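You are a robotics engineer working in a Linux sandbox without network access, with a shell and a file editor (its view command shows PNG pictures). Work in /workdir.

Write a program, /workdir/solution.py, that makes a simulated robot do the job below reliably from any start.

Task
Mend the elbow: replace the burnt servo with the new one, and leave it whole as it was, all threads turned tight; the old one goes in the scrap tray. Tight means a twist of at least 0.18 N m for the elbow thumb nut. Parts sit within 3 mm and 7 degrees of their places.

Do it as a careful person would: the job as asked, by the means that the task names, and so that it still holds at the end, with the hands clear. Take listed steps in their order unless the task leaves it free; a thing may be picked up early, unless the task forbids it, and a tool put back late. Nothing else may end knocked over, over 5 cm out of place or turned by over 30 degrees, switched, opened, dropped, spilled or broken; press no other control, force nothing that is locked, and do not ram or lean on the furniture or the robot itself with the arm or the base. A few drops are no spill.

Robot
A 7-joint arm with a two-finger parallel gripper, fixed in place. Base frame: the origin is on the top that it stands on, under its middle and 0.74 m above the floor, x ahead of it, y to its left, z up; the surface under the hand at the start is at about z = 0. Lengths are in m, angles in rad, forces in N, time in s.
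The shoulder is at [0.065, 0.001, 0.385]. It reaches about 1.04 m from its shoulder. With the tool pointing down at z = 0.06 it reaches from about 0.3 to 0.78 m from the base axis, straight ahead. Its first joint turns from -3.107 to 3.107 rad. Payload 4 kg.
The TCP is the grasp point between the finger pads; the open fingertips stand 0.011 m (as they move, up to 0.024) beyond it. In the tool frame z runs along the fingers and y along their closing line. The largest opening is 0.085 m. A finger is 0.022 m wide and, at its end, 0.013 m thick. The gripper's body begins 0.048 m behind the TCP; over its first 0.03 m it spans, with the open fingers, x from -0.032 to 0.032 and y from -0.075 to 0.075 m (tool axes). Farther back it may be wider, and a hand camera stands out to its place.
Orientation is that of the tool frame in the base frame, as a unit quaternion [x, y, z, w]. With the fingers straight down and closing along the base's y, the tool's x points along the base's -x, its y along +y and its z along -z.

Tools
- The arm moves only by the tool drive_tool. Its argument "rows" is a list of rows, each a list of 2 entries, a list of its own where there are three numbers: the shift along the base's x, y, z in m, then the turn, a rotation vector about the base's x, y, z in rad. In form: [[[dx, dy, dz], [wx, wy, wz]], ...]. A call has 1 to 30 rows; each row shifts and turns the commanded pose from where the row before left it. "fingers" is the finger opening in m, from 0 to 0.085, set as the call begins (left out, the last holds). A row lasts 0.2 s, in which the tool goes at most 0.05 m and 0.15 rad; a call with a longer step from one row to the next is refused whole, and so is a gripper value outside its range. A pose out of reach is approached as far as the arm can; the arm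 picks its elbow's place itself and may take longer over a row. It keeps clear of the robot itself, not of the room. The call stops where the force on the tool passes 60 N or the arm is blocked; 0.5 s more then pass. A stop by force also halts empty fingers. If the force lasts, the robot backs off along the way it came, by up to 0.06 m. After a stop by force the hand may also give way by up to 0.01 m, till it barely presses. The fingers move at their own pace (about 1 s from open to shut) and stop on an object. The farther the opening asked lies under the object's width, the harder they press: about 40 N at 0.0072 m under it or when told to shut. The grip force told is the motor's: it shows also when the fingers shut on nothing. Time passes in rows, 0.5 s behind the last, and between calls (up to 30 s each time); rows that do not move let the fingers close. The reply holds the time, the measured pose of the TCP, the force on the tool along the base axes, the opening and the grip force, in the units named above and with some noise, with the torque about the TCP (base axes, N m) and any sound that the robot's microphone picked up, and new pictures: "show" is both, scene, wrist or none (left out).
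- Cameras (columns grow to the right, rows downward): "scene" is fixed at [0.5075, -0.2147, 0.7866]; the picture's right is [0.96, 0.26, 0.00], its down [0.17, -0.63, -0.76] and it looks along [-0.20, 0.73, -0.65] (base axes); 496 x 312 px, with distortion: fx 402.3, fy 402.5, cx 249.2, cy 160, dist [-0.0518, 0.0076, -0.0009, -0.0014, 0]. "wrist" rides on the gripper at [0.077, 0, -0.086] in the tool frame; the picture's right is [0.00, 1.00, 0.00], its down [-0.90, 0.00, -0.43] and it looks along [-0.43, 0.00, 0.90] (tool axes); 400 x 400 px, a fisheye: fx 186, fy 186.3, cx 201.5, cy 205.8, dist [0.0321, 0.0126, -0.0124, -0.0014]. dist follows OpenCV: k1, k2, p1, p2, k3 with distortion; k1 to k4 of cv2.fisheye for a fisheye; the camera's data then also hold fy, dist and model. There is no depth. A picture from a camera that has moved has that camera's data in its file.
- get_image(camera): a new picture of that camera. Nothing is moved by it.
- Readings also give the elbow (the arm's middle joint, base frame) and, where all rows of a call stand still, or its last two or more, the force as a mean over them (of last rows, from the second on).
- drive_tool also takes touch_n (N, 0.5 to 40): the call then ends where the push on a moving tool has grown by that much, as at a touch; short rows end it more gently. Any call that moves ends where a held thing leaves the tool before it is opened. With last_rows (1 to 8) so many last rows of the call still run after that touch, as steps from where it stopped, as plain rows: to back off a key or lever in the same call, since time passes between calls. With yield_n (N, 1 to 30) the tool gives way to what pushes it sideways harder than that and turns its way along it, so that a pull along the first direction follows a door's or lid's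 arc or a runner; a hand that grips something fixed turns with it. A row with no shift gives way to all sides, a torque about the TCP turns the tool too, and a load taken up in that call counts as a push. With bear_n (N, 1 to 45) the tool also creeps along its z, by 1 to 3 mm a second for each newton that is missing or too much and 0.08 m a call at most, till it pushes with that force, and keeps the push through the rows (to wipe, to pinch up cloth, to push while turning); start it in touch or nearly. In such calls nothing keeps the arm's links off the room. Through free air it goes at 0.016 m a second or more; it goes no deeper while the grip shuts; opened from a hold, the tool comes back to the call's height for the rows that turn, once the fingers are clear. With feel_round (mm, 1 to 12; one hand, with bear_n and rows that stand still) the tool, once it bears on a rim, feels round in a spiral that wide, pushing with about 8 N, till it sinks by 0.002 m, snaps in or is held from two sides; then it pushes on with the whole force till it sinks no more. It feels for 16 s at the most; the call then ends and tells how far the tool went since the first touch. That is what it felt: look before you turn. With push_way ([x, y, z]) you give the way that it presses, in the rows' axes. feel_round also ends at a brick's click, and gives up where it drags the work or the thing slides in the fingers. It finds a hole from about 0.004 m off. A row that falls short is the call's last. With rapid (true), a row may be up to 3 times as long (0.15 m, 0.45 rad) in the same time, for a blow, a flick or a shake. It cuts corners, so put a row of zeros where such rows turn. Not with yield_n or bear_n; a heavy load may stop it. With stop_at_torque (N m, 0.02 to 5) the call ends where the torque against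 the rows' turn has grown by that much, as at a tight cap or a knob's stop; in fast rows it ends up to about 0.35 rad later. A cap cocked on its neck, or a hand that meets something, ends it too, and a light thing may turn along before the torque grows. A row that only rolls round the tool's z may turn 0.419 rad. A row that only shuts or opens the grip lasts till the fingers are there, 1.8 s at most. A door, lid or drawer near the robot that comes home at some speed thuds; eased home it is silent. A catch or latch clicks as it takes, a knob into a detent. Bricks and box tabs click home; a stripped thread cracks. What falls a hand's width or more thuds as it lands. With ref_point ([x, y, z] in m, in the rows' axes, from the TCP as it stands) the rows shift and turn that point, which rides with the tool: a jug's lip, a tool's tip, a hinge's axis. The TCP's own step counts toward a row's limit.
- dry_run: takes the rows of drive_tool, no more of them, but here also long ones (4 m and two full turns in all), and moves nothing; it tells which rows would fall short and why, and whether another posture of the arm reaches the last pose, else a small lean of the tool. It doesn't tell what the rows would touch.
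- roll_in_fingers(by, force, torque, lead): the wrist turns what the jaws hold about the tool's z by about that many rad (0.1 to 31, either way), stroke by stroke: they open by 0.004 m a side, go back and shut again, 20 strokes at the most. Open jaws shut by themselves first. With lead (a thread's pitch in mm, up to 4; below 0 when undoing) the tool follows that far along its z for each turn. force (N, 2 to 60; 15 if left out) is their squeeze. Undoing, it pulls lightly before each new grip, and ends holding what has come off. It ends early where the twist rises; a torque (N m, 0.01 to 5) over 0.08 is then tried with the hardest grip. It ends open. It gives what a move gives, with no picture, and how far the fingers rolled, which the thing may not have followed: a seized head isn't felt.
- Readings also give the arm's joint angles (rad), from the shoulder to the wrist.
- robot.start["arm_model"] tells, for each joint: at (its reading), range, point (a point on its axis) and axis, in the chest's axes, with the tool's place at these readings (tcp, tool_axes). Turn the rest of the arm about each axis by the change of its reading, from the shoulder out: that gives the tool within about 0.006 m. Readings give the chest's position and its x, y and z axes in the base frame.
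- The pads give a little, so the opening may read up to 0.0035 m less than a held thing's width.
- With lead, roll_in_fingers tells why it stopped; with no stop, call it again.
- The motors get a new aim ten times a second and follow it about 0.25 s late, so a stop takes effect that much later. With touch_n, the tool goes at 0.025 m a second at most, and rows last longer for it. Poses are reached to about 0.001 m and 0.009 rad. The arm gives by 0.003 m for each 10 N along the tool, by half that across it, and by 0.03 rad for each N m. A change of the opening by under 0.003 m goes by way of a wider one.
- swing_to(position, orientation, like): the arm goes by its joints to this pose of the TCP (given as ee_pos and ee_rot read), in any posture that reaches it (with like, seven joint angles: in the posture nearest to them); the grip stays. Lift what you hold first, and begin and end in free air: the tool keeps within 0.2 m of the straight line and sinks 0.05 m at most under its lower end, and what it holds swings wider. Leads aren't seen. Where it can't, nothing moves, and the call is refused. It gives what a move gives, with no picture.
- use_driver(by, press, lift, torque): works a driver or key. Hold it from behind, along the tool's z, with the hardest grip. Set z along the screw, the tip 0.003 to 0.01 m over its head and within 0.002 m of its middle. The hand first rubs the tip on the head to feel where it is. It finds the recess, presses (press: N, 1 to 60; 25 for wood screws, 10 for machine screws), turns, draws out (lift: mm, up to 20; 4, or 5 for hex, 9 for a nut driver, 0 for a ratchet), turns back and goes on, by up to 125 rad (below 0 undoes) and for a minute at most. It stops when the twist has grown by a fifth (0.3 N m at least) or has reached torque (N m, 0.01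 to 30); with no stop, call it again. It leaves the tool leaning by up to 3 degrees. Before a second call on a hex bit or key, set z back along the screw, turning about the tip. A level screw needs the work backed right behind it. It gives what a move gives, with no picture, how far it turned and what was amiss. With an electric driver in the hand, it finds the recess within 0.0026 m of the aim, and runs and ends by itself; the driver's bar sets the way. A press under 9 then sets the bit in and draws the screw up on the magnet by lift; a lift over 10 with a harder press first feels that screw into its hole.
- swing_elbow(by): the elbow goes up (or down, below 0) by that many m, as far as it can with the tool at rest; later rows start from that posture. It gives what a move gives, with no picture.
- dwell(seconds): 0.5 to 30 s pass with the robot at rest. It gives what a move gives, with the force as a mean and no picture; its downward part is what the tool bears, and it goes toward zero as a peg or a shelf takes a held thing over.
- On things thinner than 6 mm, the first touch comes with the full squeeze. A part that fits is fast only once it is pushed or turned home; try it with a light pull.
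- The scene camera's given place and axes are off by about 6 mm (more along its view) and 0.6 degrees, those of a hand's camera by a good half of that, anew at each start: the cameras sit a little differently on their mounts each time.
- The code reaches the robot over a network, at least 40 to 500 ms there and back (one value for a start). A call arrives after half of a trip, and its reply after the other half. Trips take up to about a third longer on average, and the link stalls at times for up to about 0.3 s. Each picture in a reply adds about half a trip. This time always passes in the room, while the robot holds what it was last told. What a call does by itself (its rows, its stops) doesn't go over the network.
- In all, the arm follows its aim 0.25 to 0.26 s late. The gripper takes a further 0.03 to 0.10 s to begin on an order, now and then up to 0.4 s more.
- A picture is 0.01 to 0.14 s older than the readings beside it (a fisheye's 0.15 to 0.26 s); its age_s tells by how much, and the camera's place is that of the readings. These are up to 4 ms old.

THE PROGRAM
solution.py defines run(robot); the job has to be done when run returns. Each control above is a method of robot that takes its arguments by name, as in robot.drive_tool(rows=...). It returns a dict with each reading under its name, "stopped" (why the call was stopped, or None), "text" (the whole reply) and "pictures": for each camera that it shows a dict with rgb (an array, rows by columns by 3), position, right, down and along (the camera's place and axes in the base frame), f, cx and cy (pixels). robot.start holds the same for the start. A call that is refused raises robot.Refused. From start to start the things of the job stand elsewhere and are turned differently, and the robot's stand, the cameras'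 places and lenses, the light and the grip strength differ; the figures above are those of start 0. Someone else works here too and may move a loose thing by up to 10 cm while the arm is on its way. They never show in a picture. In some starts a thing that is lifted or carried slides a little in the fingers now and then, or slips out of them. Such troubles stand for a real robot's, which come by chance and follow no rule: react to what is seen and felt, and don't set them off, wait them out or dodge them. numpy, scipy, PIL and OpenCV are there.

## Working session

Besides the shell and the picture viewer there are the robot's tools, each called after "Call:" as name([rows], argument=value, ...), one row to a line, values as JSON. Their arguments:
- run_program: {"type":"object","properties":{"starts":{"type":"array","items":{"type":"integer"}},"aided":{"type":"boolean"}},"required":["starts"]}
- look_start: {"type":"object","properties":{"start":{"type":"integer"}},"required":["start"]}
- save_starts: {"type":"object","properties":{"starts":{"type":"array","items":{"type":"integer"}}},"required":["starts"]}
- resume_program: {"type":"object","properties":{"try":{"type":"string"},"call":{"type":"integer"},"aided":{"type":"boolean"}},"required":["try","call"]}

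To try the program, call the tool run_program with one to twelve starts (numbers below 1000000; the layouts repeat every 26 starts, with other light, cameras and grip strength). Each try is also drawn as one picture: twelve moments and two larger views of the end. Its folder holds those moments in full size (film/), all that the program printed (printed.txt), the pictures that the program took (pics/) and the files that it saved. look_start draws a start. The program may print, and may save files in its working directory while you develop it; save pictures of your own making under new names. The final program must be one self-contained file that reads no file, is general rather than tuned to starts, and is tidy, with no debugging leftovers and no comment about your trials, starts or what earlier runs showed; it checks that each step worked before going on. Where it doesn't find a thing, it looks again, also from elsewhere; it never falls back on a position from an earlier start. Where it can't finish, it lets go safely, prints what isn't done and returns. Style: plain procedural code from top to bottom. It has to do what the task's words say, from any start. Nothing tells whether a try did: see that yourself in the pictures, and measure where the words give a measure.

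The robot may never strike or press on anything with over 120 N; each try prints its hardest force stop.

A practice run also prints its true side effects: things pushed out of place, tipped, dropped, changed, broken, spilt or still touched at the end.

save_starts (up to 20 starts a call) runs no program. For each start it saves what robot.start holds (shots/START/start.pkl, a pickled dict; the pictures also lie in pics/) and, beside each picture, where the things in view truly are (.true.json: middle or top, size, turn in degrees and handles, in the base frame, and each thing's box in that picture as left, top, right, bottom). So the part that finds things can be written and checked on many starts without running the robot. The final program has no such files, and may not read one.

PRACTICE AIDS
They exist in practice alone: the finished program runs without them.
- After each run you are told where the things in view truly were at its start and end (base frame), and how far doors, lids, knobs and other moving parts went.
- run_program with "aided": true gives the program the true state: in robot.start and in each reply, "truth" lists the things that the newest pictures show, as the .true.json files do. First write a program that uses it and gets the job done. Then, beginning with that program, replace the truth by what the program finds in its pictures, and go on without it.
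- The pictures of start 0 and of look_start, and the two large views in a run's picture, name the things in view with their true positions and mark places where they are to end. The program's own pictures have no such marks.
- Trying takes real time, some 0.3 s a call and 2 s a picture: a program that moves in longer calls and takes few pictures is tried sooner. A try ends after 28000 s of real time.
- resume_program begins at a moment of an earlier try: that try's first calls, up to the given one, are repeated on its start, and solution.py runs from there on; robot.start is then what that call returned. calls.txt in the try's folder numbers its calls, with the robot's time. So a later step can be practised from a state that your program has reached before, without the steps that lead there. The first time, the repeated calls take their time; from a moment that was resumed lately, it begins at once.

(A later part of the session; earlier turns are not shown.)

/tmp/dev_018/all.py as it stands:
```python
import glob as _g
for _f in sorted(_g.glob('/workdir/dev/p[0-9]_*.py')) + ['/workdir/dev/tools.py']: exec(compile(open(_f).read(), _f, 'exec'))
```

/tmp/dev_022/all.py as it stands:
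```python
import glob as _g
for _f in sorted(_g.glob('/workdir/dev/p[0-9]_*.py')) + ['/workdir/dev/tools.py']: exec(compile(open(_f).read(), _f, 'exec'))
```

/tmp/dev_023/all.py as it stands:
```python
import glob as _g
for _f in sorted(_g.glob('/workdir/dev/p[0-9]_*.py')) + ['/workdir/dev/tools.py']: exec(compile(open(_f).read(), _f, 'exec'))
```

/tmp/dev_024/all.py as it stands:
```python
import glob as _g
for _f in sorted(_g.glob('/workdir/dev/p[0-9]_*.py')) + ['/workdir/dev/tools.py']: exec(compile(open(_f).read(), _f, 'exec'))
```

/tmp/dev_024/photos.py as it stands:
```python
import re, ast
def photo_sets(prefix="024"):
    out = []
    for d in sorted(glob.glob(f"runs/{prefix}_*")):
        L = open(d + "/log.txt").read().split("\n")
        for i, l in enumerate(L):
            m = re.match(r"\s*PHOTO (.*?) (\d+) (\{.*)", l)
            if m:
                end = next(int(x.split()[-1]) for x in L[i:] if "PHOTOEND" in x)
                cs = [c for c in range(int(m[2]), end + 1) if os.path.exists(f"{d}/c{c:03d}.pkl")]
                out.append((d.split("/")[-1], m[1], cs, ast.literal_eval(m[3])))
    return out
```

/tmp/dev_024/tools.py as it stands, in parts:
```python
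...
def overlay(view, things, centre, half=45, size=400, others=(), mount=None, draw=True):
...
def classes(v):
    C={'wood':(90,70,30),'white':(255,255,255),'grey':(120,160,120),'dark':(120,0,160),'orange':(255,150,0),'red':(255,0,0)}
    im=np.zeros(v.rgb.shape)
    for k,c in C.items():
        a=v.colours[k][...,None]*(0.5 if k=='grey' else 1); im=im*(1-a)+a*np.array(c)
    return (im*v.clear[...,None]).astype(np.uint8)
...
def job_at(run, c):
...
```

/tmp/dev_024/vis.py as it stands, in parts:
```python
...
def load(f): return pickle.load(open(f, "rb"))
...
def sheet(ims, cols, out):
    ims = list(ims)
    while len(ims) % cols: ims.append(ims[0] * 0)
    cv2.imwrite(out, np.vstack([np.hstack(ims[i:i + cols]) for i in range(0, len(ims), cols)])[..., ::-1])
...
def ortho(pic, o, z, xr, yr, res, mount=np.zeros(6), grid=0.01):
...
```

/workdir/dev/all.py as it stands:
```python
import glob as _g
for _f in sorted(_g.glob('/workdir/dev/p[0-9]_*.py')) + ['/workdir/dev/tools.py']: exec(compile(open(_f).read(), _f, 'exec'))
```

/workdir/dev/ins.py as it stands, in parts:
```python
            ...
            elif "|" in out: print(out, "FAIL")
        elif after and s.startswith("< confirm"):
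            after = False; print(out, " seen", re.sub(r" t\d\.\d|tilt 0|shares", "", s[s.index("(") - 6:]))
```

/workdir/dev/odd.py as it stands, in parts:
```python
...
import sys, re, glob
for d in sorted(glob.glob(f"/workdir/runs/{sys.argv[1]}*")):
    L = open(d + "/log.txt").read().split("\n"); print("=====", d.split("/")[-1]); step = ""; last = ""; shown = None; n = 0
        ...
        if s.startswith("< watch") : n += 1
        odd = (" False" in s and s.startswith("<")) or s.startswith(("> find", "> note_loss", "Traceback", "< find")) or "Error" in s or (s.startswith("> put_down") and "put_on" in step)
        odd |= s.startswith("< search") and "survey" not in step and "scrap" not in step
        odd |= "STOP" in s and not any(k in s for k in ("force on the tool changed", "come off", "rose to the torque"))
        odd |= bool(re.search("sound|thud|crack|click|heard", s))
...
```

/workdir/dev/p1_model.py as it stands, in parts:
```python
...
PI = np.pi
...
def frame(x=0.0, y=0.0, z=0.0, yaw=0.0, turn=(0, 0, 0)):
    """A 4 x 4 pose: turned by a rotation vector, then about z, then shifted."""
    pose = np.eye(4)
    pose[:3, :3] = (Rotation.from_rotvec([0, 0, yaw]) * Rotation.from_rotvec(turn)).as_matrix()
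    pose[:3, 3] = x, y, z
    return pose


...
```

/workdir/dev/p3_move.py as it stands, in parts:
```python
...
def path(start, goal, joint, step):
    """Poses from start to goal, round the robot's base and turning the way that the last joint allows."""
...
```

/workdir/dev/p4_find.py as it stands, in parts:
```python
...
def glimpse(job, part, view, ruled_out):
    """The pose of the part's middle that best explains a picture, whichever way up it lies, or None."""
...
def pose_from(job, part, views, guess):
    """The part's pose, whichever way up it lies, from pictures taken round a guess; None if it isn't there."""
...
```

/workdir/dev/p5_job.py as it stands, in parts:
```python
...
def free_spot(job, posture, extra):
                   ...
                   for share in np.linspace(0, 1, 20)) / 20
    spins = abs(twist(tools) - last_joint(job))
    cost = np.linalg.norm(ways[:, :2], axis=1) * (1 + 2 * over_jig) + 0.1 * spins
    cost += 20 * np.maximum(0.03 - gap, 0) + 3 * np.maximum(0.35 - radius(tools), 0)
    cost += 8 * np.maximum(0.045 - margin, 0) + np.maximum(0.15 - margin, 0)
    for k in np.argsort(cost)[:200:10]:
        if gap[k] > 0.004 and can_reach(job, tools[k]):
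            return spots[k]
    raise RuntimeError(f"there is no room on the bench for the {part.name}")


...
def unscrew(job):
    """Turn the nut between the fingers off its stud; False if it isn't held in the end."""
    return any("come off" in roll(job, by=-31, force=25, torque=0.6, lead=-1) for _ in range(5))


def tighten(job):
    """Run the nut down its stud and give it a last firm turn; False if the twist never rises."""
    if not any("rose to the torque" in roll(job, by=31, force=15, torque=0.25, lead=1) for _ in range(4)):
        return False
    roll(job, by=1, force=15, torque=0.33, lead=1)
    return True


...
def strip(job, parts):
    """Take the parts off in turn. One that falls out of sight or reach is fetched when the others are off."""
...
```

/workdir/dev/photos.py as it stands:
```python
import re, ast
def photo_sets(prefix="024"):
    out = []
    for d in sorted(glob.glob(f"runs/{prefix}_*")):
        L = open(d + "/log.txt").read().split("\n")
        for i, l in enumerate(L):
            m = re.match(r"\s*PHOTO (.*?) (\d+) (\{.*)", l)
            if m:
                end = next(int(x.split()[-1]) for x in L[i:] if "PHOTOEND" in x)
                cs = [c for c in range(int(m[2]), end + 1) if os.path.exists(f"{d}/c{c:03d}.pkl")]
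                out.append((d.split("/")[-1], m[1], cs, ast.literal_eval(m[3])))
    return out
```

```bash
cd /workdir && cat > dev/drops.py <<'EOF'
"""drops.py RUNPREFIX [width]: the story of each loss"""
import sys, re, glob
W = int(sys.argv[2]) if len(sys.argv) > 2 else 200
for d in sorted(glob.glob(f"/workdir/runs/{sys.argv[1]}*")):
    print("=====", d.split("/")[-1]); last = ""; prev = ""; press = False
    for l in open(d + "/log.txt"):
        s = l.strip()
        if s.startswith("#"): last = s.split()[0]
        show = s.startswith(("DROP", "FAILED", "< pose_from", "> drag", "Traceback")) or "RuntimeError" in s and s != prev or s.startswith("< confirm") and "False" in s
        show |= "STOP" in s and not any(k in s for k in ("force on the tool changed", "come off", "rose to the torque")) or "hardest press" in s and not press or "out of reach" in s
        press |= "hardest press" in s; prev = s
        if show: print(" ", "" if s.startswith("#") else last, re.sub(r" guess.*| t\d+\.\d(?=\))|\.\d(?=[ )])", "", s)[:W])
EOF
python3 dev/drops.py 025 190 | cut -c1-200
```

```text
===== 025_start156
  #15 DROP front nut
   #31 t257 swing 0 {'by': 0.3} (-9 -40 150 y37) F [0.4, -0.3, 0.1] w27 q7 3.00 el 0.67  out of reach, approached as far as the arm can: row 1
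   #40 t280 swing 0 {'by': 0.3} (-18 -34 219 y18) F [0.0, -0.4, 1.3] w70 q7 -3.06 el 0.66  out of reach, approached as far as the arm can: row 1
   #43 t293 swing 0 {'by': 0.3} (-21 -37 219 y-1) F [-0.2, 0.7, -1.1] w70 q7 2.40 el 0.69  out of reach, approached as far as the arm can: row 1
  #53 < confirm front nut False (-28 -47 112 y-144) TRUE (-0 50 94 y0) tilt 0 shares [0.27]
   #61 t326 swing 0 {'by': 0.3} (-102 -140 123 y58) F [0.4, 0.2, 0.0] w70 q7 -1.44 el 0.73  out of reach, approached as far as the arm can: row 1
  #62 < pose_from front nut (-81 -106 0 y-119) tilt 0 TRUE (-82 -105 0 y37) tilt 0 [[1.93, 0.93, 0.91, 0.39, 1.07]]
  #62 DROP back nut
   #92 t588 swing 0 {'by': 0.3} (-23 72 209 y-41) F [-0.1, 0.2, -0.2] w70 q7 1.74 el 0.74  out of reach, approached as far as the arm can: row 1
  #93 < pose_from back nut (-0 49 78 y23) tilt 0 TRUE (-82 -105 0 y37) tilt 0 [[0.98, 0.75, 0.43, 15.9, 4.77]]
  #100 < confirm back nut False (-0 48 78 y23) TRUE (-82 -105 0 y37) tilt 0 shares [0.43]
  #104 < confirm back nut False (-0 48 78 y23) TRUE (-82 -105 0 y37) tilt 0 shares [0.35]
   #112 t630 swing 0 {'by': 0.3} (-118 -131 124 y60) F [-0.2, 0.0, 0.3] w44 q7 -1.23 el 0.73  out of reach, approached as far as the arm can: row 1
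  #113 < pose_from back nut None  TRUE (-82 -105 0 y37) tilt 0 [[0.96, 0.37, 0.53, 0.13, 91.56]]
   #120 t649 swing 0 {'by': 0.3} (-28 77 210 y-41) F [0.5, 0.1, 0.2] w44 q7 1.93 el 0.74  out of reach, approached as far as the arm can: row 1
  #121 < pose_from back nut (-3 49 79 y-93) tilt 21 TRUE (-82 -105 0 y37) tilt 0 [[0.63, 0.51, 0.44, 17.05, 20.59]]
  #126 < confirm back nut False (-3 49 79 y-93) TRUE (-82 -105 0 y37) tilt 0 shares [0.28]
  #130 < confirm back nut False (-3 49 79 y-93) TRUE (-82 -105 0 y37) tilt 0 shares [0.22]
   #137 t687 swing 0 {'by': 0.3} (-3 11 209 y79) F [0.5, 0.3, 0.2] w46 q7 -1.74 el 0.74  out of reach, approached as far as the arm can: row 1
  #138 < pose_from back nut None  TRUE (-82 -105 0 y37) tilt 0 [[0.6, 0.48, 0.43, 17.01, 23.78]]
   #148 t710 swing 0 {'by': 0.3} (-173 82 210 y-30) F [0.1, 0.2, -0.4] w46 q7 1.72 el 0.78  out of reach, approached as far as the arm can: row 1
  #149 < pose_from back nut None  TRUE (-82 -105 0 y37) tilt 0 [[0.77, 0.32, 0.44, -2.0, 0.91]]
  #162 < pose_from back nut None  TRUE (-82 -105 0 y37) tilt 0 [[0.33, 0.18, 0.12, 1.14, 90.04]]
  #165 < confirm back nut False (-3 49 79 y-93) TRUE (-82 -105 0 y37) tilt 0 shares [0.46]
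   #173 t764 swing 0 {'by': 0.3} (-37 38 218 y-45) F [-0.9, -0.1, 0.4] w46 q7 1.84 el 0.76  out of reach, approached as far as the arm can: row 1
  #174 < pose_from back nut (-3 51 79 y123) tilt 22 TRUE (-82 -105 0 y37) tilt 0 [[0.75, 0.59, 0.46, 17.35, 21.95]]
  #181 < confirm back nut False (-2 50 79 y123) TRUE (-82 -105 0 y37) tilt 0 shares [0.38]
  #185 < confirm back nut False (-2 50 79 y123) TRUE (-82 -105 0 y37) tilt 0 shares [0.27]
   #192 t808 swing 0 {'by': 0.3} (-2 10 209 y78) F [-0.3, -0.2, -0.1] w46 q7 -1.91 el 0.75  out of reach, approached as far as the arm can: row 1
  #193 < pose_from back nut (4 48 97 y-141) tilt 157 TRUE (-82 -105 0 y37) tilt 0 [[0.6, 0.54, 0.41, 20.51, 157.07]]
  #198 < confirm back nut False (4 48 97 y-141) TRUE (-82 -105 0 y37) tilt 0 shares [0.64]
  #202 < confirm back nut False (4 48 97 y-141) TRUE (-82 -105 0 y37) tilt 0 shares [0.23]
   #209 t844 swing 0 {'by': 0.3} (-25 77 210 y-41) F [-0.2, 0.2, -0.4] w46 q7 1.82 el 0.74  out of reach, approached as far as the arm can: row 1
  #210 < pose_from back nut (-2 49 80 y-64) tilt 10 TRUE (-82 -105 0 y37) tilt 0 [[0.61, 0.51, 0.4, 14.94, 10.26]]
   #214 t857 swing 0 {'by': 0.3} (-1 49 209 y115) F [-0.8, -0.4, -0.5] w45 q7 -1.19 el 0.73  out of reach, approached as far as the arm can: row 1
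  #250 < confirm back nut False (165 140 -0 y-21) TRUE (-82 -105 0 y37) tilt 0 shares [0.13]
  #276 < pose_from back nut (380 347 3 y34) tilt 129 TRUE (-82 -105 0 y37) tilt 0 [[0.8, 0.54, 0.6, 16.78, 129.5]]
  #276 > drag back nut
  #277 < RuntimeError the back nut is out of the hand's reach
  #277 FAILED the back nut is out of the hand's reach
  #278 DROP bridge
  #284 < confirm bridge False (0 0 84 y0) TRUE (204 106 0 y54) tilt 0 shares [0.21]
   #312 t1024 swing 0 {'by': 0.3} (-79 30 203 y84) F [-0.3, -0.7, 0.6] w69 q7 -1.59 el 0.76  out of reach, approached as far as the arm can: row 1
  #315 < pose_from bridge (-72 74 11 y4) tilt 13 TRUE (-75 74 17 y-44) tilt 11 [[1.59, 0.85, 0.8, 1.42, 12.87]]
   #319 t1036 swing 0 {'by': 0.3} (-73 78 127 y95) F [0.3, 0.3, 0.2] w45 q7 -2.03 el 0.70  out of reach, approached as far as the arm can: row 1
  #335 DROP forearm
   #363 t1121 swing 0 {'by': 0.3} (2 143 255 y-34) F [-0.2, -0.1, 0.1] w69 q7 1.81 el 0.73  out of reach, approached as far as the arm can: row 1
  #364 < pose_from forearm (20 124 -0 y-8) tilt 0 TRUE (19 124 0 y-8) tilt 0 [[2.11, 0.87, 0.98, -1.1, 0.19]]
  #364 DROP horn
  #394 < pose_from horn (-75 116 18 y157) tilt 142 TRUE (-82 118 9 y-44) tilt 147 [[1.69, 0.79, 0.95, -0.2, 141.85]]
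   #404 t1198 drive 1 {'fingers': 0} (-76 114 40 y119) F [0.0, -0.2, 1.1] w0 q7 -0.99 el 0.62 STOP stopped in row 1: the held thing left the tool; the commanded pose is  mean force: [0.62, -0.1
  #413 < confirm horn False (-75 117 22 y160) TRUE (-73 138 9 y-44) tilt 147 shares [0.1]
   #426 t1240 swing 0 {'by': 0.3} (-107 154 311 y-25) F [0.3, -0.8, 0.5] w47 q7 1.81 el 0.78  out of reach, approached as far as the arm can: row 1
  #427 < pose_from horn (-73 138 18 y116) tilt 162 TRUE (-73 138 9 y-44) tilt 147 [[1.53, 0.72, 0.97, 2.72, 162.44]]
  #427 > drag horn
  #428 < RuntimeError the horn is out of the hand's reach
  #428 FAILED the horn is out of the hand's reach
  #428 DROP burnt servo
   #456 t1299 swing 0 {'by': 0.3} (-22 -43 158 y72) F [-0.2, -0.3, 0.9] w69 q7 -1.78 el 0.73  out of reach, approached as far as the arm can: row 1
  #457 < pose_from burnt servo (-6 6 48 y160) tilt 92 TRUE (-8 -15 48 y-44) tilt 90 [[1.11, 0.64, 0.44, -0.04, 92.25]]
   #463 t1310 swing 0 {'by': 0.3} (-8 -22 158 y86) F [0.5, -0.6, 0.8] w61 q7 -0.56 el 0.66  out of reach, approached as far as the arm can: row 1
   #484 t1342 swing 0 {'by': 0.3} (108 -115 167 y84) F [0.3, -0.6, -0.2] w45 q7 -2.23 el 0.61  out of reach, approached as far as the arm can: row 1
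  #514 < pose_from burnt servo (256 -41 -1 y39) tilt 0 TRUE (256 -41 -0 y39) tilt 0 [[2.06, 0.85, 0.78, -0.78, 0.57]]
  #532 DROP new servo
  #564 < pose_from new servo None  TRUE (146 -787 -728 y-44) tilt 90 [[0.56, 0.42, 0.33, 1.45, 93.72]]
  #572 < pose_from new servo None  TRUE (146 -787 -728 y-44) tilt 90 [[0.1, 0.07, 0.07, 0.21, 89.94]]
   #581 t1529 swing 0 {'by': 0.3} (133 201 205 y-34) F [0.9, 0.2, -0.1] w70 q7 2.05 el 0.63  out of reach, approached as far as the arm can: row 1
  #582 < pose_from new servo None  TRUE (146 -787 -728 y-44) tilt 90 [[0.42, 0.48, 0.29, 20.22, 153.53]]
   #588 t1548 swing 0 {'by': 0.3} (-121 -307 131 y146) F [-0.4, -0.2, -0.7] w70 q7 0.52 el 0.72  out of reach, approached as far as the arm can: row 1
   #591 t1555 swing 0 {'by': 0.3} (-191 -299 132 y25) F [-0.9, -0.4, -0.5] w70 q7 -1.36 el 0.74  out of reach, approached as far as the arm can: row 1
  #592 < pose_from new servo None  TRUE (146 -787 -728 y-44) tilt 90 [[0.19, 0.14, 0.09, -0.06, 90.68]]
  #599 < pose_from new servo None  TRUE (146 -787 -728 y-44) tilt 90 [[0.23, 0.27, 0.31, 46.28, 126.05]]
   #602 t1585 swing 0 {'by': 0.3} (151 187 180 y-36) F [-0.4, 0.2, -0.5] w70 q7 1.90 el 0.60  out of reach, approached as far as the arm can: row 1
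  #608 < pose_from new servo None  TRUE (146 -787 -728 y-44) tilt 90 [[0.28, 0.29, 0.34, 24.25, 136.72]]
  #620 < pose_from new servo None  TRUE (146 -787 -728 y-44) tilt 90 [[0.14, 0.33, 0.12, 1.84, 95.41]]
   #629 t1660 swing 0 {'by': 0.3} (-581 -433 125 y65) F [1.0, 0.2, 0.3] w70 q7 0.46 el 0.72  out of reach, approached as far as the arm can: row 1
   #632 t1667 swing 0 {'by': 0.3} (-588 -365 125 y-54) F [0.0, 0.1, 0.0] w70 q7 -1.25 el 0.73  out of reach, approached as far as the arm can: row 1
  #633 < pose_from new servo None  TRUE (146 -787 -728 y-44) tilt 90 [[0.75, 0.21, 0.48, -0.14, 90.12]]
   #640 t1692 swing 0 {'by': 0.3} (-0 0 349 y-77) F [0.3, 0.1, -0.4] w70 q7 1.42 el 0.78  out of reach, approached as far as the arm can: row 1
  #655 < RuntimeError the new servo is nowhere to be seen
  #655 FAILED the new servo is nowhere to be seen
===== 025_start158
  #14 DROP front nut
  #37 < confirm front nut False (49 -66 108 y146) TRUE (-0 50 94 y0) tilt 0 shares [0.2]
  #45 < pose_from front nut (217 -116 0 y-154) tilt 0 TRUE (217 -116 0 y142) tilt 0 [[1.99, 0.92, 0.96, -0.03, 0.66]]
  #45 DROP back nut
  #67 < confirm back nut False (3 81 105 y-173) TRUE (-24 96 0 y-2) tilt 0 shares [0.31]
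   #76 t573 swing 0 {'by': 0.3} (-31 138 205 y-83) F [0.0, -0.4, 0.2] w70 q7 1.81 el 0.77  out of reach, approached as far as the arm can: row 1
  #77 < pose_from back nut (-25 96 0 y137) tilt 0 TRUE (-24 96 0 y-2) tilt 0 [[1.9, 0.91, 0.9, -0.22, 1.43]]
  #77 DROP bridge
  #96 < confirm bridge False (-1 -37 124 y-13) TRUE (7 -23 35 y0) tilt 90 shares [0.18]
   #104 t635 swing 0 {'by': 0.3} (-33 -36 144 y23) F [-0.6, -0.6, 0.6] w70 q7 -1.69 el 0.71  out of reach, approached as far as the arm can: row 1
  #105 < pose_from bridge (7 -29 35 y-89) tilt 89 TRUE (7 -23 35 y0) tilt 90 [[1.31, 0.84, 0.4, -0.17, 89.34]]
  #105 > drag bridge
  #106 < RuntimeError the bridge is out of the hand's reach
  #106 FAILED the bridge is out of the hand's reach
===== 025_start159
  #14 DROP front nut
  #36 < confirm front nut False (-38 -8 95 y176) TRUE (0 50 94 y0) tilt 0 shares [0.25]
   #43 t309 swing 0 {'by': 0.3} (-22 35 207 y-80) F [-0.2, 0.3, -0.1] w70 q7 1.84 el 0.75  out of reach, approached as far as the arm can: row 1
  #44 < pose_from front nut None  TRUE (0 50 94 y0) tilt 0 [[0.76, 0.42, 0.32, 1.23, 90.91]]
   #51 t328 swing 0 {'by': 0.3} (-24 8 216 y44) F [-0.4, 1.0, 0.1] w70 q7 -1.72 el 0.75  out of reach, approached as far as the arm can: row 1
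  #52 < pose_from front nut (0 50 92 y62) tilt 0 TRUE (0 50 94 y0) tilt 0 [[1.18, 0.73, 0.66, 16.8, 4.33]]
  #63 < RuntimeError the front nut doesn't come free
  #63 FAILED the front nut doesn't come free
  #65 < RuntimeError the front nut doesn't come free
===== 025_start161
  #15 DROP front nut
  #37 < confirm front nut False (0 -56 119 y163) TRUE (-0 50 94 y0) tilt 0 shares [0.17]
   #47 t316 swing 0 {'by': 0.3} (-25 -114 115 y18) F [0.4, 0.4, -1.3] w70 q7 -1.79 el 0.63  out of reach, approached as far as the arm can: row 1
  #48 < pose_from front nut (12 -100 0 y-161) tilt 0 TRUE (12 -100 0 y163) tilt 0 [[1.88, 0.89, 0.89, 0.12, 0.41]]
  #48 DROP back nut
  #71 < confirm back nut False (-45 51 101 y171) TRUE (-30 116 8 y45) tilt 180 shares [0.18]
   #81 t616 swing 0 {'by': 0.3} (-35 155 255 y-82) F [0.3, 0.0, -0.4] w70 q7 1.85 el 0.76  out of reach, approached as far as the arm can: row 1
  #82 < pose_from back nut (-30 116 15 y120) tilt 179 TRUE (-30 116 8 y45) tilt 180 [[1.76, 0.84, 0.89, -0.14, 179.0]]
  #82 > drag back nut
  #92 < confirm back nut False (3 126 15 y120) TRUE (-7 123 8 y45) tilt 180 shares [0.16]
  #92 DROP bridge
  #111 < confirm bridge False (23 -10 129 y6) TRUE (28 -31 30 y45) tilt 30 shares [0.21]
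   #121 t700 swing 0 {'by': 0.3} (-10 -47 136 y24) F [-0.8, 0.1, -1.2] w70 q7 -1.97 el 0.67  out of reach, approached as far as the arm can: row 1
  #123 < pose_from bridge (28 -30 24 y-94) tilt 16 TRUE (28 -31 30 y45) tilt 30 [[0.94, 0.77, 0.47, 51.91, 16.07]]
  #123 > drag bridge
  #124 < RuntimeError the bridge is out of the hand's reach
  #124 FAILED the bridge is out of the hand's reach
===== 025_start162
  #14 DROP front nut
   #19 t44 swing 0 {'by': 0.3} (-0 -50 180 y-179) F [0.8, 0.2, -1.2] w44 q7 0.14 el 0.72  out of reach, approached as far as the arm can: row 1
  #37 < confirm front nut False (21 -45 114 y153) TRUE (0 49 94 y0) tilt 0 shares [0.2]
   #47 t286 swing 0 {'by': 0.3} (37 -4 129 y-81) F [-0.3, 0.5, 0.1] w70 q7 1.78 el 0.69  out of reach, approached as far as the arm can: row 1
  #48 < pose_from front nut (43 -43 12 y-146) tilt 0 TRUE (44 -43 12 y-34) tilt 0 [[1.67, 0.91, 0.67, 0.23, 1.11]]
  #55 > drag front nut
  #56 < RuntimeError the front nut is out of the hand's reach
  #56 FAILED the front nut is out of the hand's reach
  #57 DROP back nut
   #87 t548 swing 0 {'by': 0.3} (1 -10 218 y-84) F [0.8, -0.1, -0.7] w70 q7 1.96 el 0.75  out of reach, approached as far as the arm can: row 1
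  #88 < pose_from back nut (-0 -33 94 y-81) tilt 0 TRUE (-0 -34 94 y16) tilt 0 [[1.41, 0.84, 0.47, 0.2, 0.89]]
   #92 t561 swing 0 {'by': 0.3} (1 -32 218 y98) F [0.6, -0.1, -0.9] w44 q7 -0.70 el 0.74  out of reach, approached as far as the arm can: row 1
  #109 DROP bridge
  #128 < confirm bridge False (-47 -23 108 y-9) TRUE (-74 -47 22 y0) tilt 169 shares [0.29]
   #137 t641 swing 0 {'by': 0.3} (-109 -67 138 y29) F [0.3, -0.2, 0.2] w70 q7 -1.70 el 0.73  out of reach, approached as far as the arm can: row 1
  #139 < pose_from bridge (-74 -45 17 y33) tilt 11 TRUE (-74 -47 22 y0) tilt 169 [[1.59, 0.88, 0.73, -0.39, 10.79]]
  #157 DROP forearm
   #185 t728 swing 0 {'by': 0.3} (82 162 128 y-61) F [0.2, 0.3, -0.1] w70 q7 1.72 el 0.67  out of reach, approached as far as the arm can: row 1
  #186 < pose_from forearm (90 130 20 y160) tilt 175  [[1.84, 0.82, 1.0, -0.36, 175.25]]
   #200 t756 swing 0 {'by': 0.3} (32 125 129 y176) F [0.9, 0.2, 0.1] w25 q7 -0.14 el 0.67  out of reach, approached as far as the arm can: row 1
   #221 t792 swing 0 {'by': 0.3} (-125 -5 137 y38) F [-0.1, 0.4, -0.1] w42 q7 -1.37 el 0.74  out of reach, approached as far as the arm can: row 1
  #222 < pose_from forearm (-91 11 23 y105) tilt 10  [[2.59, 0.92, 0.99, -0.49, 10.46]]
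  #241 DROP horn
   #269 t880 swing 0 {'by': 0.3} (-12 169 154 y-61) F [0.4, 0.2, 0.1] w69 q7 1.87 el 0.73  out of reach, approached as far as the arm can: row 1
  #270 < pose_from horn (6 137 -1 y115) tilt 0  [[1.67, 0.83, 0.78, 0.26, 2.3]]
  #270 DROP burnt servo
   #274 t895 swing 0 {'by': 0.3} (-12 0 153 y90) F [-0.2, -0.2, 0.2] w62 q7 -0.94 el 0.72  out of reach, approached as far as the arm can: row 1
   #297 t935 swing 0 {'by': 0.3} (16 153 131 y-63) F [-0.3, 0.7, -0.2] w70 q7 1.70 el 0.70  out of reach, approached as far as the arm can: row 1
  #298 < pose_from burnt servo None   [[0.88, 0.38, 0.36, 1.5, 91.94]]
   #306 t956 swing 0 {'by': 0.3} (71 -29 143 y43) F [0.0, 0.4, 0.4] w70 q7 -1.75 el 0.68  out of reach, approached as far as the arm can: row 1
  #307 < pose_from burnt servo None   [[0.83, 0.3, 0.52, 47.91, 86.45]]
   #315 t976 swing 0 {'by': 0.3} (-9 170 155 y-60) F [-0.7, -0.4, 0.8] w70 q7 1.73 el 0.73  out of reach, approached as far as the arm can: row 1
  #316 < pose_from burnt servo None   [[0.9, 0.48, 0.35, 3.15, 93.8]]
  #323 < pose_from burnt servo None   [[0.39, 0.2, 0.17, 0.41, 176.59]]
   #334 t1026 swing 0 {'by': 0.3} (-562 -193 121 y65) F [0.3, -0.7, 0.5] w70 q7 0.56 el 0.72  out of reach, approached as far as the arm can: row 1
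   #337 t1033 swing 0 {'by': 0.3} (-570 -123 122 y-54) F [-0.5, -0.1, -0.2] w70 q7 -1.32 el 0.73  out of reach, approached as far as the arm can: row 1
  #338 < pose_from burnt servo None   [[0.83, 0.29, 0.47, 0.02, 91.4]]
   #345 t1057 swing 0 {'by': 0.3} (30 -122 132 y-94) F [0.8, 0.3, 1.0] w70 q7 1.85 el 0.67  out of reach, approached as far as the arm can: row 1
  #346 < pose_from burnt servo (32 -129 -0 y76) tilt 0  [[1.82, 0.77, 0.88, 33.9, 1.28]]
  #365 < confirm burnt servo False (284 105 10 y149)  shares [0.39]
  #365 DROP new servo
  #371 < confirm new servo False (31 -129 -0 y75)  shares [0.0]
   #384 t1124 swing 0 {'by': 0.3} (21 86 127 y56) F [0.1, -0.1, 0.5] w61 q7 -1.73 el 0.71  out of reach, approached as far as the arm can: row 1
  #385 < pose_from new servo (49 110 12 y-122) tilt 86  [[1.65, 0.62, 0.55, -0.13, 86.28]]
   #401 t1155 swing 0 {'by': 0.3} (152 30 133 y86) F [0.4, -0.2, -0.1] w44 q7 -0.50 el 0.66  out of reach, approached as far as the arm can: row 1
  #427 < pose_from new servo (237 -22 -1 y145) tilt 0  [[1.87, 0.76, 0.67, -0.79, 0.22]]
   #459 t1254 swing 0 {'by': 0.3} (-21 43 159 y-79) F [0.5, -0.3, 0.2] w70 q7 1.61 el 0.72  out of reach, approached as far as the arm can: row 1
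  #460 < pose_from new servo (-11 -2 41 y2) tilt 155  [[0.71, 0.55, 0.51, 36.46, 154.74]]
  #469 < confirm new servo False (-9 -5 41 y4)  shares [0.6]
  #480 < confirm new servo False (-9 -5 41 y4)  shares [0.55]
   #488 t1303 swing 0 {'by': 0.3} (-172 -55 127 y26) F [0.1, -0.4, 0.6] w63 q7 -1.53 el 0.74  out of reach, approached as far as the arm can: row 1
  #489 < pose_from new servo (-227 20 -1 y145) tilt 0  [[2.12, 0.79, 0.71, -0.34, 0.62]]
===== 025_start164
  #14 DROP front nut
   #46 t280 swing 0 {'by': 0.3} (-115 121 222 y-60) F [0.6, 0.2, 0.4] w70 q7 1.71 el 0.78  out of reach, approached as far as the arm can: row 1
  #48 < pose_from front nut (-112 80 3 y32) tilt 26 TRUE (-112 84 9 y44) tilt 26 [[1.34, 0.65, 0.71, 0.45, 25.58]]
  #69 DROP back nut
   #74 t333 swing 0 {'by': 0.3} (-0 49 180 y179) F [0.1, 0.7, 0.0] w44 q7 -0.13 el 0.73  out of reach, approached as far as the arm can: row 1
   #100 t577 swing 0 {'by': 0.3} (-23 -78 217 y41) F [0.1, -0.3, 0.1] w70 q7 -1.77 el 0.74  out of reach, approached as far as the arm can: row 1
  #101 < pose_from back nut None  TRUE (-120 109 0 y-25) tilt 0 [[0.52, 0.48, 0.35, 25.3, 31.08]]
   #108 t597 swing 0 {'by': 0.3} (-10 78 209 y-66) F [0.3, 0.1, -0.1] w70 q7 1.88 el 0.75  out of reach, approached as far as the arm can: row 1
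  #109 < pose_from back nut None  TRUE (-120 109 0 y-25) tilt 0 [[0.57, 0.5, 0.38, 17.84, 21.89]]
  #118 < pose_from back nut None  TRUE (-120 109 0 y-25) tilt 0 [[0.64, 0.36, 0.43, -2.76, 120.7]]
   #125 t636 swing 0 {'by': 0.3} (-12 11 218 y-75) F [0.3, -0.7, 0.4] w70 q7 1.72 el 0.74  out of reach, approached as far as the arm can: row 1
  #126 < pose_from back nut None  TRUE (-120 109 0 y-25) tilt 0 [[0.51, 0.47, 0.35, 24.59, 36.8]]
   #137 t666 swing 0 {'by': 0.3} (-92 -34 145 y44) F [0.2, -0.6, 0.9] w70 q7 -1.49 el 0.73  out of reach, approached as far as the arm can: row 1
  #138 < pose_from back nut None  TRUE (-120 109 0 y-25) tilt 0 [[0.56, 0.37, 0.28, 4.01, 94.56]]
   #144 t683 swing 0 {'by': 0.3} (-108 36 145 y-75) F [0.1, -0.7, 0.1] w70 q7 2.03 el 0.75  out of reach, approached as far as the arm can: row 1
  #145 < pose_from back nut None  TRUE (-120 109 0 y-25) tilt 0 [[0.67, 0.34, 0.33, 1.85, 85.79]]
   #156 t709 swing 0 {'by': 0.3} (-46 -28 206 y47) F [0.1, -0.2, 0.1] w70 q7 -1.89 el 0.76  out of reach, approached as far as the arm can: row 1
  #157 < pose_from back nut None  TRUE (-120 109 0 y-25) tilt 0 [[0.7, 0.41, 0.27, 1.23, 90.0]]
   #167 t735 swing 0 {'by': 0.3} (-422 -219 123 y-155) F [0.0, -0.1, 0.3] w70 q7 1.75 el 0.73  out of reach, approached as far as the arm can: row 1
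  #168 < pose_from back nut None  TRUE (-120 109 0 y-25) tilt 0 [[0.4, 0.28, 0.07, 0.38, 93.72]]
   #175 t756 swing 0 {'by': 0.3} (-0 0 350 y-102) F [-0.5, -0.3, 0.1] w70 q7 1.51 el 0.78  out of reach, approached as far as the arm can: row 1
  #190 < RuntimeError the back nut is nowhere to be seen
  #190 FAILED the back nut is nowhere to be seen
  #190 DROP bridge
  #210 < confirm bridge False (19 19 125 y-2) TRUE (56 41 30 y44) tilt 92 shares [0.31]
   #220 t842 swing 0 {'by': 0.3} (34 78 229 y-65) F [0.7, -0.3, 0.6] w70 q7 1.78 el 0.74  out of reach, approached as far as the arm can: row 1
  #221 < pose_from bridge (56 38 28 y109) tilt 78 TRUE (56 41 30 y44) tilt 92 [[1.17, 0.67, 0.62, 2.14, 77.95]]
  #221 > drag bridge
  #222 < RuntimeError the bridge is out of the hand's reach
  #222 FAILED the bridge is out of the hand's reach
```

```bash
cd /workdir && sed -i 's/ or "out of reach" in s$/ or "out of reach" in s and "swing" not in s/; s/s.startswith("< confirm") and "False" in s/s.startswith("< confirm") and "False" in s and not prev.startswith("#%s" % 0) and len(sys.argv) > 3/' dev/drops.py && cat > dev/insp.py <<'EOF'
import re, ast
def inspections(prefix):
    """(run, part name, calls of the views, guess, logged line)"""
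    out = []
    for d in sorted(glob.glob(f"runs/{prefix}*")):
        cs = []
        for l in open(d + "/log.txt"):
            s = l.strip()
            if s.startswith("> look_round"): cs = []
            elif "'show'" in s and s.startswith("#"): cs.append(int(s.split()[0][1:]))
            elif s.startswith("< pose_from"):
                name = re.match(r"< pose_from (.*?) (\(|None)", s)[1]
                out.append((d.split("/")[-1], name, list(cs), np.r_[ast.literal_eval(s.split("guess ")[1]), [[0, 0, 0, 1]]], s))
    return out
def truth_near(run, cs, name, at):
    key = "nut" if "nut" in name else name
    ts = [t for c in cs for t in load(f"runs/{run}/c{c:03d}.pkl").get("truth", []) if key in t["name"] and "centre" in t]
    return min(ts, key=lambda t: np.linalg.norm(np.array(t["centre"]) - at), default=None)
EOF
cat > /tmp/a.py <<'EOF'
exec(open('dev/all.py').read()); exec(open('dev/insp.py').read())
I = inspections("025"); ims = []
for run, end in (("025_start162", 298), ("025_start162", 316), ("025_start162", 460), ("025_start156", 394), ("025_start156", 457)):
    _, name, cs, g, s = next(i for i in I if i[0] == run and i[2][-1] == end)
    if end == 394: cs = cs[-1:] + [c for c in range(395, 405) if os.path.exists(f"runs/{run}/c{c:03d}.pkl")]
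    for c in cs[:3]:
        job, r, v = job_at(run, c); ims.append(overlay(v, [], g[:3, 3], 55, 220)); v.lens = {**v.lens, 'rgb': classes(v)}; ims.append(overlay(v, [], g[:3, 3], 55, 220))
sheet(ims, 6)
EOF
python3 /tmp/a.py; grep -n -A12 "#394" runs/025_start156/log.txt | cut -c1-170 | tail -9; grep -A22 "#427 " runs/025_start162/log.txt | grep -v "dry\|swing" | cut -c1-170 | tail -14
```

```text
550-  > grasp horn
551-    #396 t1184 drive 1 {'fingers': np.float64(0.0467)} (-79.5 79.2 114.5 y91.7 t0.1) F [-0.9, 0.4, -0.2] w46.8 q7 -1.81 el 0.71  mean force: [-0.11, 0.04, 0.04]
552-    #397 t1185 drive 2  (-79.6 79.1 161.7 y91.6 t0.2) F [0.5, -0.7, 0.0] w46.8 q7 -1.87 el 0.74  
553-    #398 t1187 drive 7  (-74.9 112.3 161.1 y118.7 t22.9) F [-0.2, -0.6, -0.1] w46.8 q7 -1.11 el 0.71  
554-    #399 t1188 drive 1  (-76.9 112.3 135.1 y118.6 t23.0) F [0.2, 0.6, 0.0] w46.8 q7 -1.09 el 0.69  
555-    #400 t1190 drive 2 {'touch_n': 4} (-75.5 111.9 93.9 y119.0 t22.9) F [0.2, 0.2, 0.0] w46.8 q7 -1.05 el 0.66  
556-    #401 t1191 drive 1 {'show': 'wrist'} (-75.5 111.9 93.8 y119.0 t22.9) F [0.6, -0.6, -1.1] w46.8 q7 -1.05 el 0.66  
557-    < confirm horn True (-75.6 116.5 18.1 y158.3 t37.1) TRUE (-82.2 118.6 9.1 y-44.8 t0.1) tilt 147 shares [0.9]
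558-    #402 t1195 drive 15 {'touch_n': 4} (-76.6 113.9 35.5 y119.9 t22.1) F [0.0, -0.1, 0.3] w46.8 q7 -1.00 el 0.61  
  < confirm new servo True (237.4 -23.0 -1.0 y145.2 t0.0)  shares [0.83]
  #433 t1211 drive 16 {'touch_n': 4} (238.5 -22.9 39.6 y-125.2 t0.0) F [-0.8, 0.6, -0.3] w62.4 q7 1.10 el 0.51  
  #434 t1212 drive 1 {'show': 'wrist'} (238.3 -23.0 40.1 y-125.2 t0.1) F [-0.1, 0.1, 0.5] w62.4 q7 1.10 el 0.51  
  < confirm new servo True (237.1 -23.3 -1.0 y145.1 t0.0)  shares [0.83]
  < confirm new servo True (237.3 -23.2 -1.0 y145.1 t0.0)  shares [0.79]
  #435 t1214 drive 1 {'fingers': 0} (238.4 -23.2 40.3 y-125.2 t0.0) F [-0.7, 0.2, 0.6] w45.3 q7 1.10 el 0.51  mean force: [0.01, 0.03, 0.23]
  #436 t1214 drive 1 {'show': 'wrist'} (238.4 -23.2 40.3 y-125.2 t0.0) F [-0.1, -0.2, -0.2] w45.3 q7 1.10 el 0.51  
< grasp True grip [-0.7 -1.1 41.1] [-0.   0.1] (237.0 -23.2 -0.8 y144.6 t0.1)  shares [0.79] 0.68
#437 t1216 drive 7 {'touch_n': 15} (237.9 -23.0 59.1 y-125.2 t0.1) F [0.9, 0.5, -1.0] w45.3 q7 1.10 el 0.52  
#438 t1218 drive 3  (238.4 -22.9 161.7 y-125.2 t0.1) F [1.0, 0.3, 0.8] w45.3 q7 1.11 el 0.58  
#439 t1220 drive 3  (114.4 0.3 160.7 y-121.6 t14.9) F [-0.1, -0.2, -1.0] w45.3 q7 1.25 el 0.62  
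#440 t1221 drive 3  (-10.8 21.4 161.8 y-116.7 t30.2) F [0.2, -0.4, 0.1] w45.3 q7 1.44 el 0.64  
#441 t1223 drive 1 {'touch_n': 4} (-10.4 21.3 158.9 y-116.7 t30.1) F [-0.3, 0.3, -0.7] w45.3 q7 1.44 el 0.64  
#442 t1224 drive 1 {'fingers': 0.057} (-10.7 22.3 159.1 y-116.7 t30.1) F [0.2, 0.0, -0.1] w56.6 q7 1.44 el 0.64  mean force: [0.01, -0.29, -0.37]
```

View /workdir/pics/t.png

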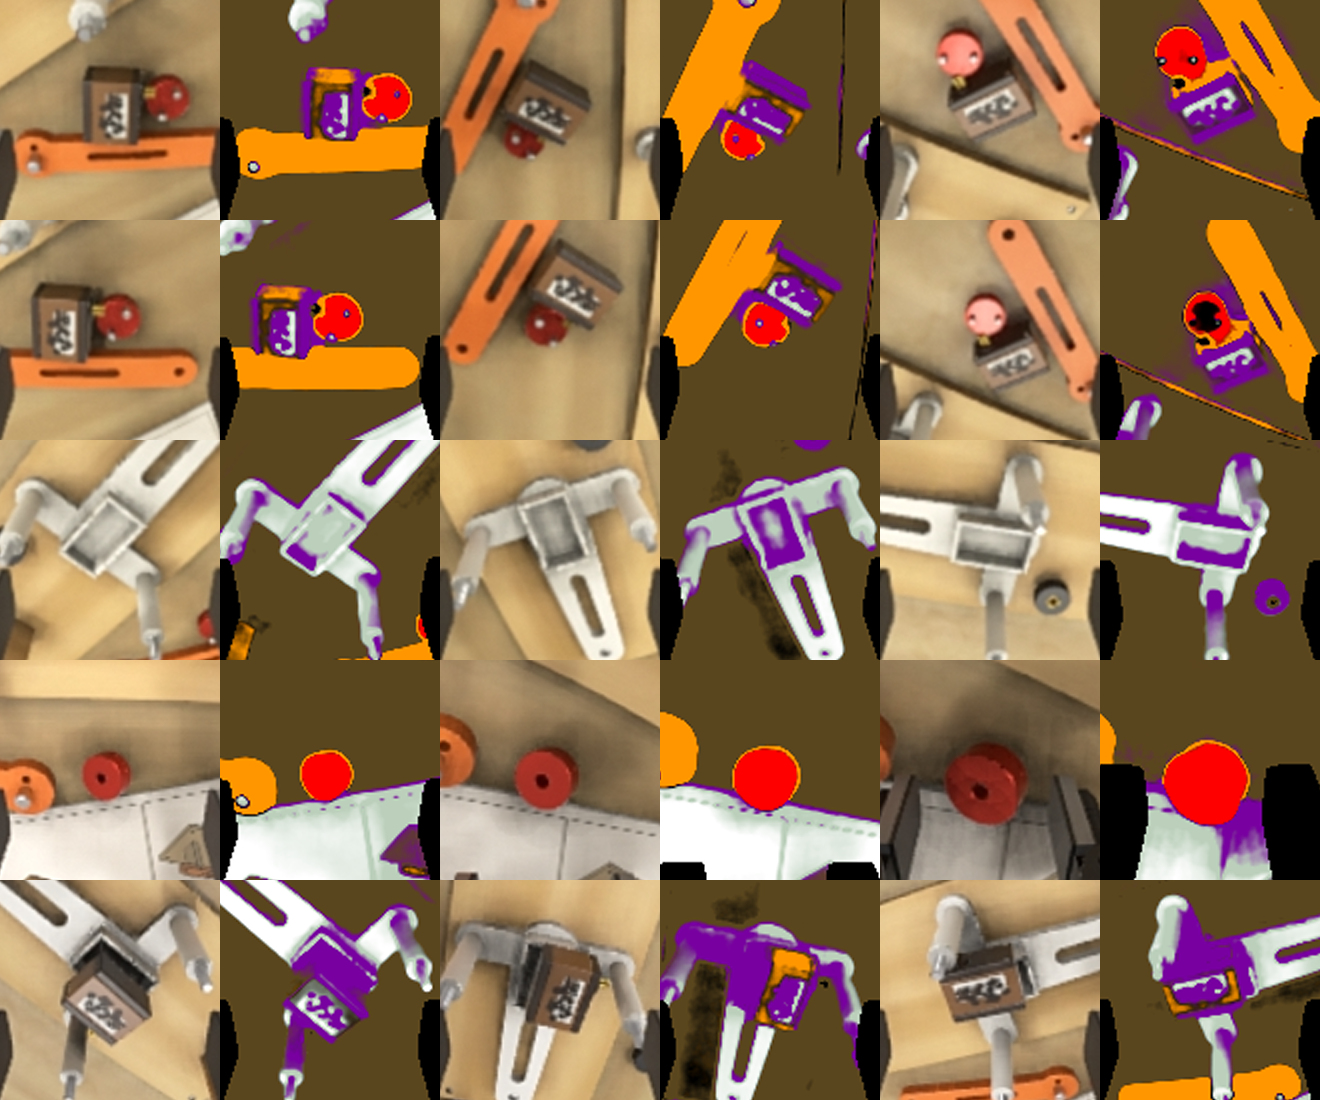

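```bash
cd /workdir && cat > /tmp/a.py <<'EOF'
exec(open('dev/all.py').read()); exec(open('dev/photos.py').read())
S = photo_sets(); ims = []
for k in (16, 15):
    run, name, cs, t = S[k]
    job, r, v0 = job_at(run, cs[0]); part = next(p for p in job.parts if p.name == name)
    views = [job_at(run, c)[2] for c in cs[1:]]
    pose = pose_from(job, part, views, glimpse(job, part, v0, []))
    s = np.sign(pose[2, 1]); print(s)
    face = pose @ frame(0, s * 0.0122, 0, turn=(PI / 2, 0, 0))
    ims += [ortho(v, face, 0, (-0.03, 0.03), (-0.005, 0.045), 0.00015) for v in views]
sheet(ims, 3)
EOF
python3 /tmp/a.py
```

```text
-1.0
1.0
```

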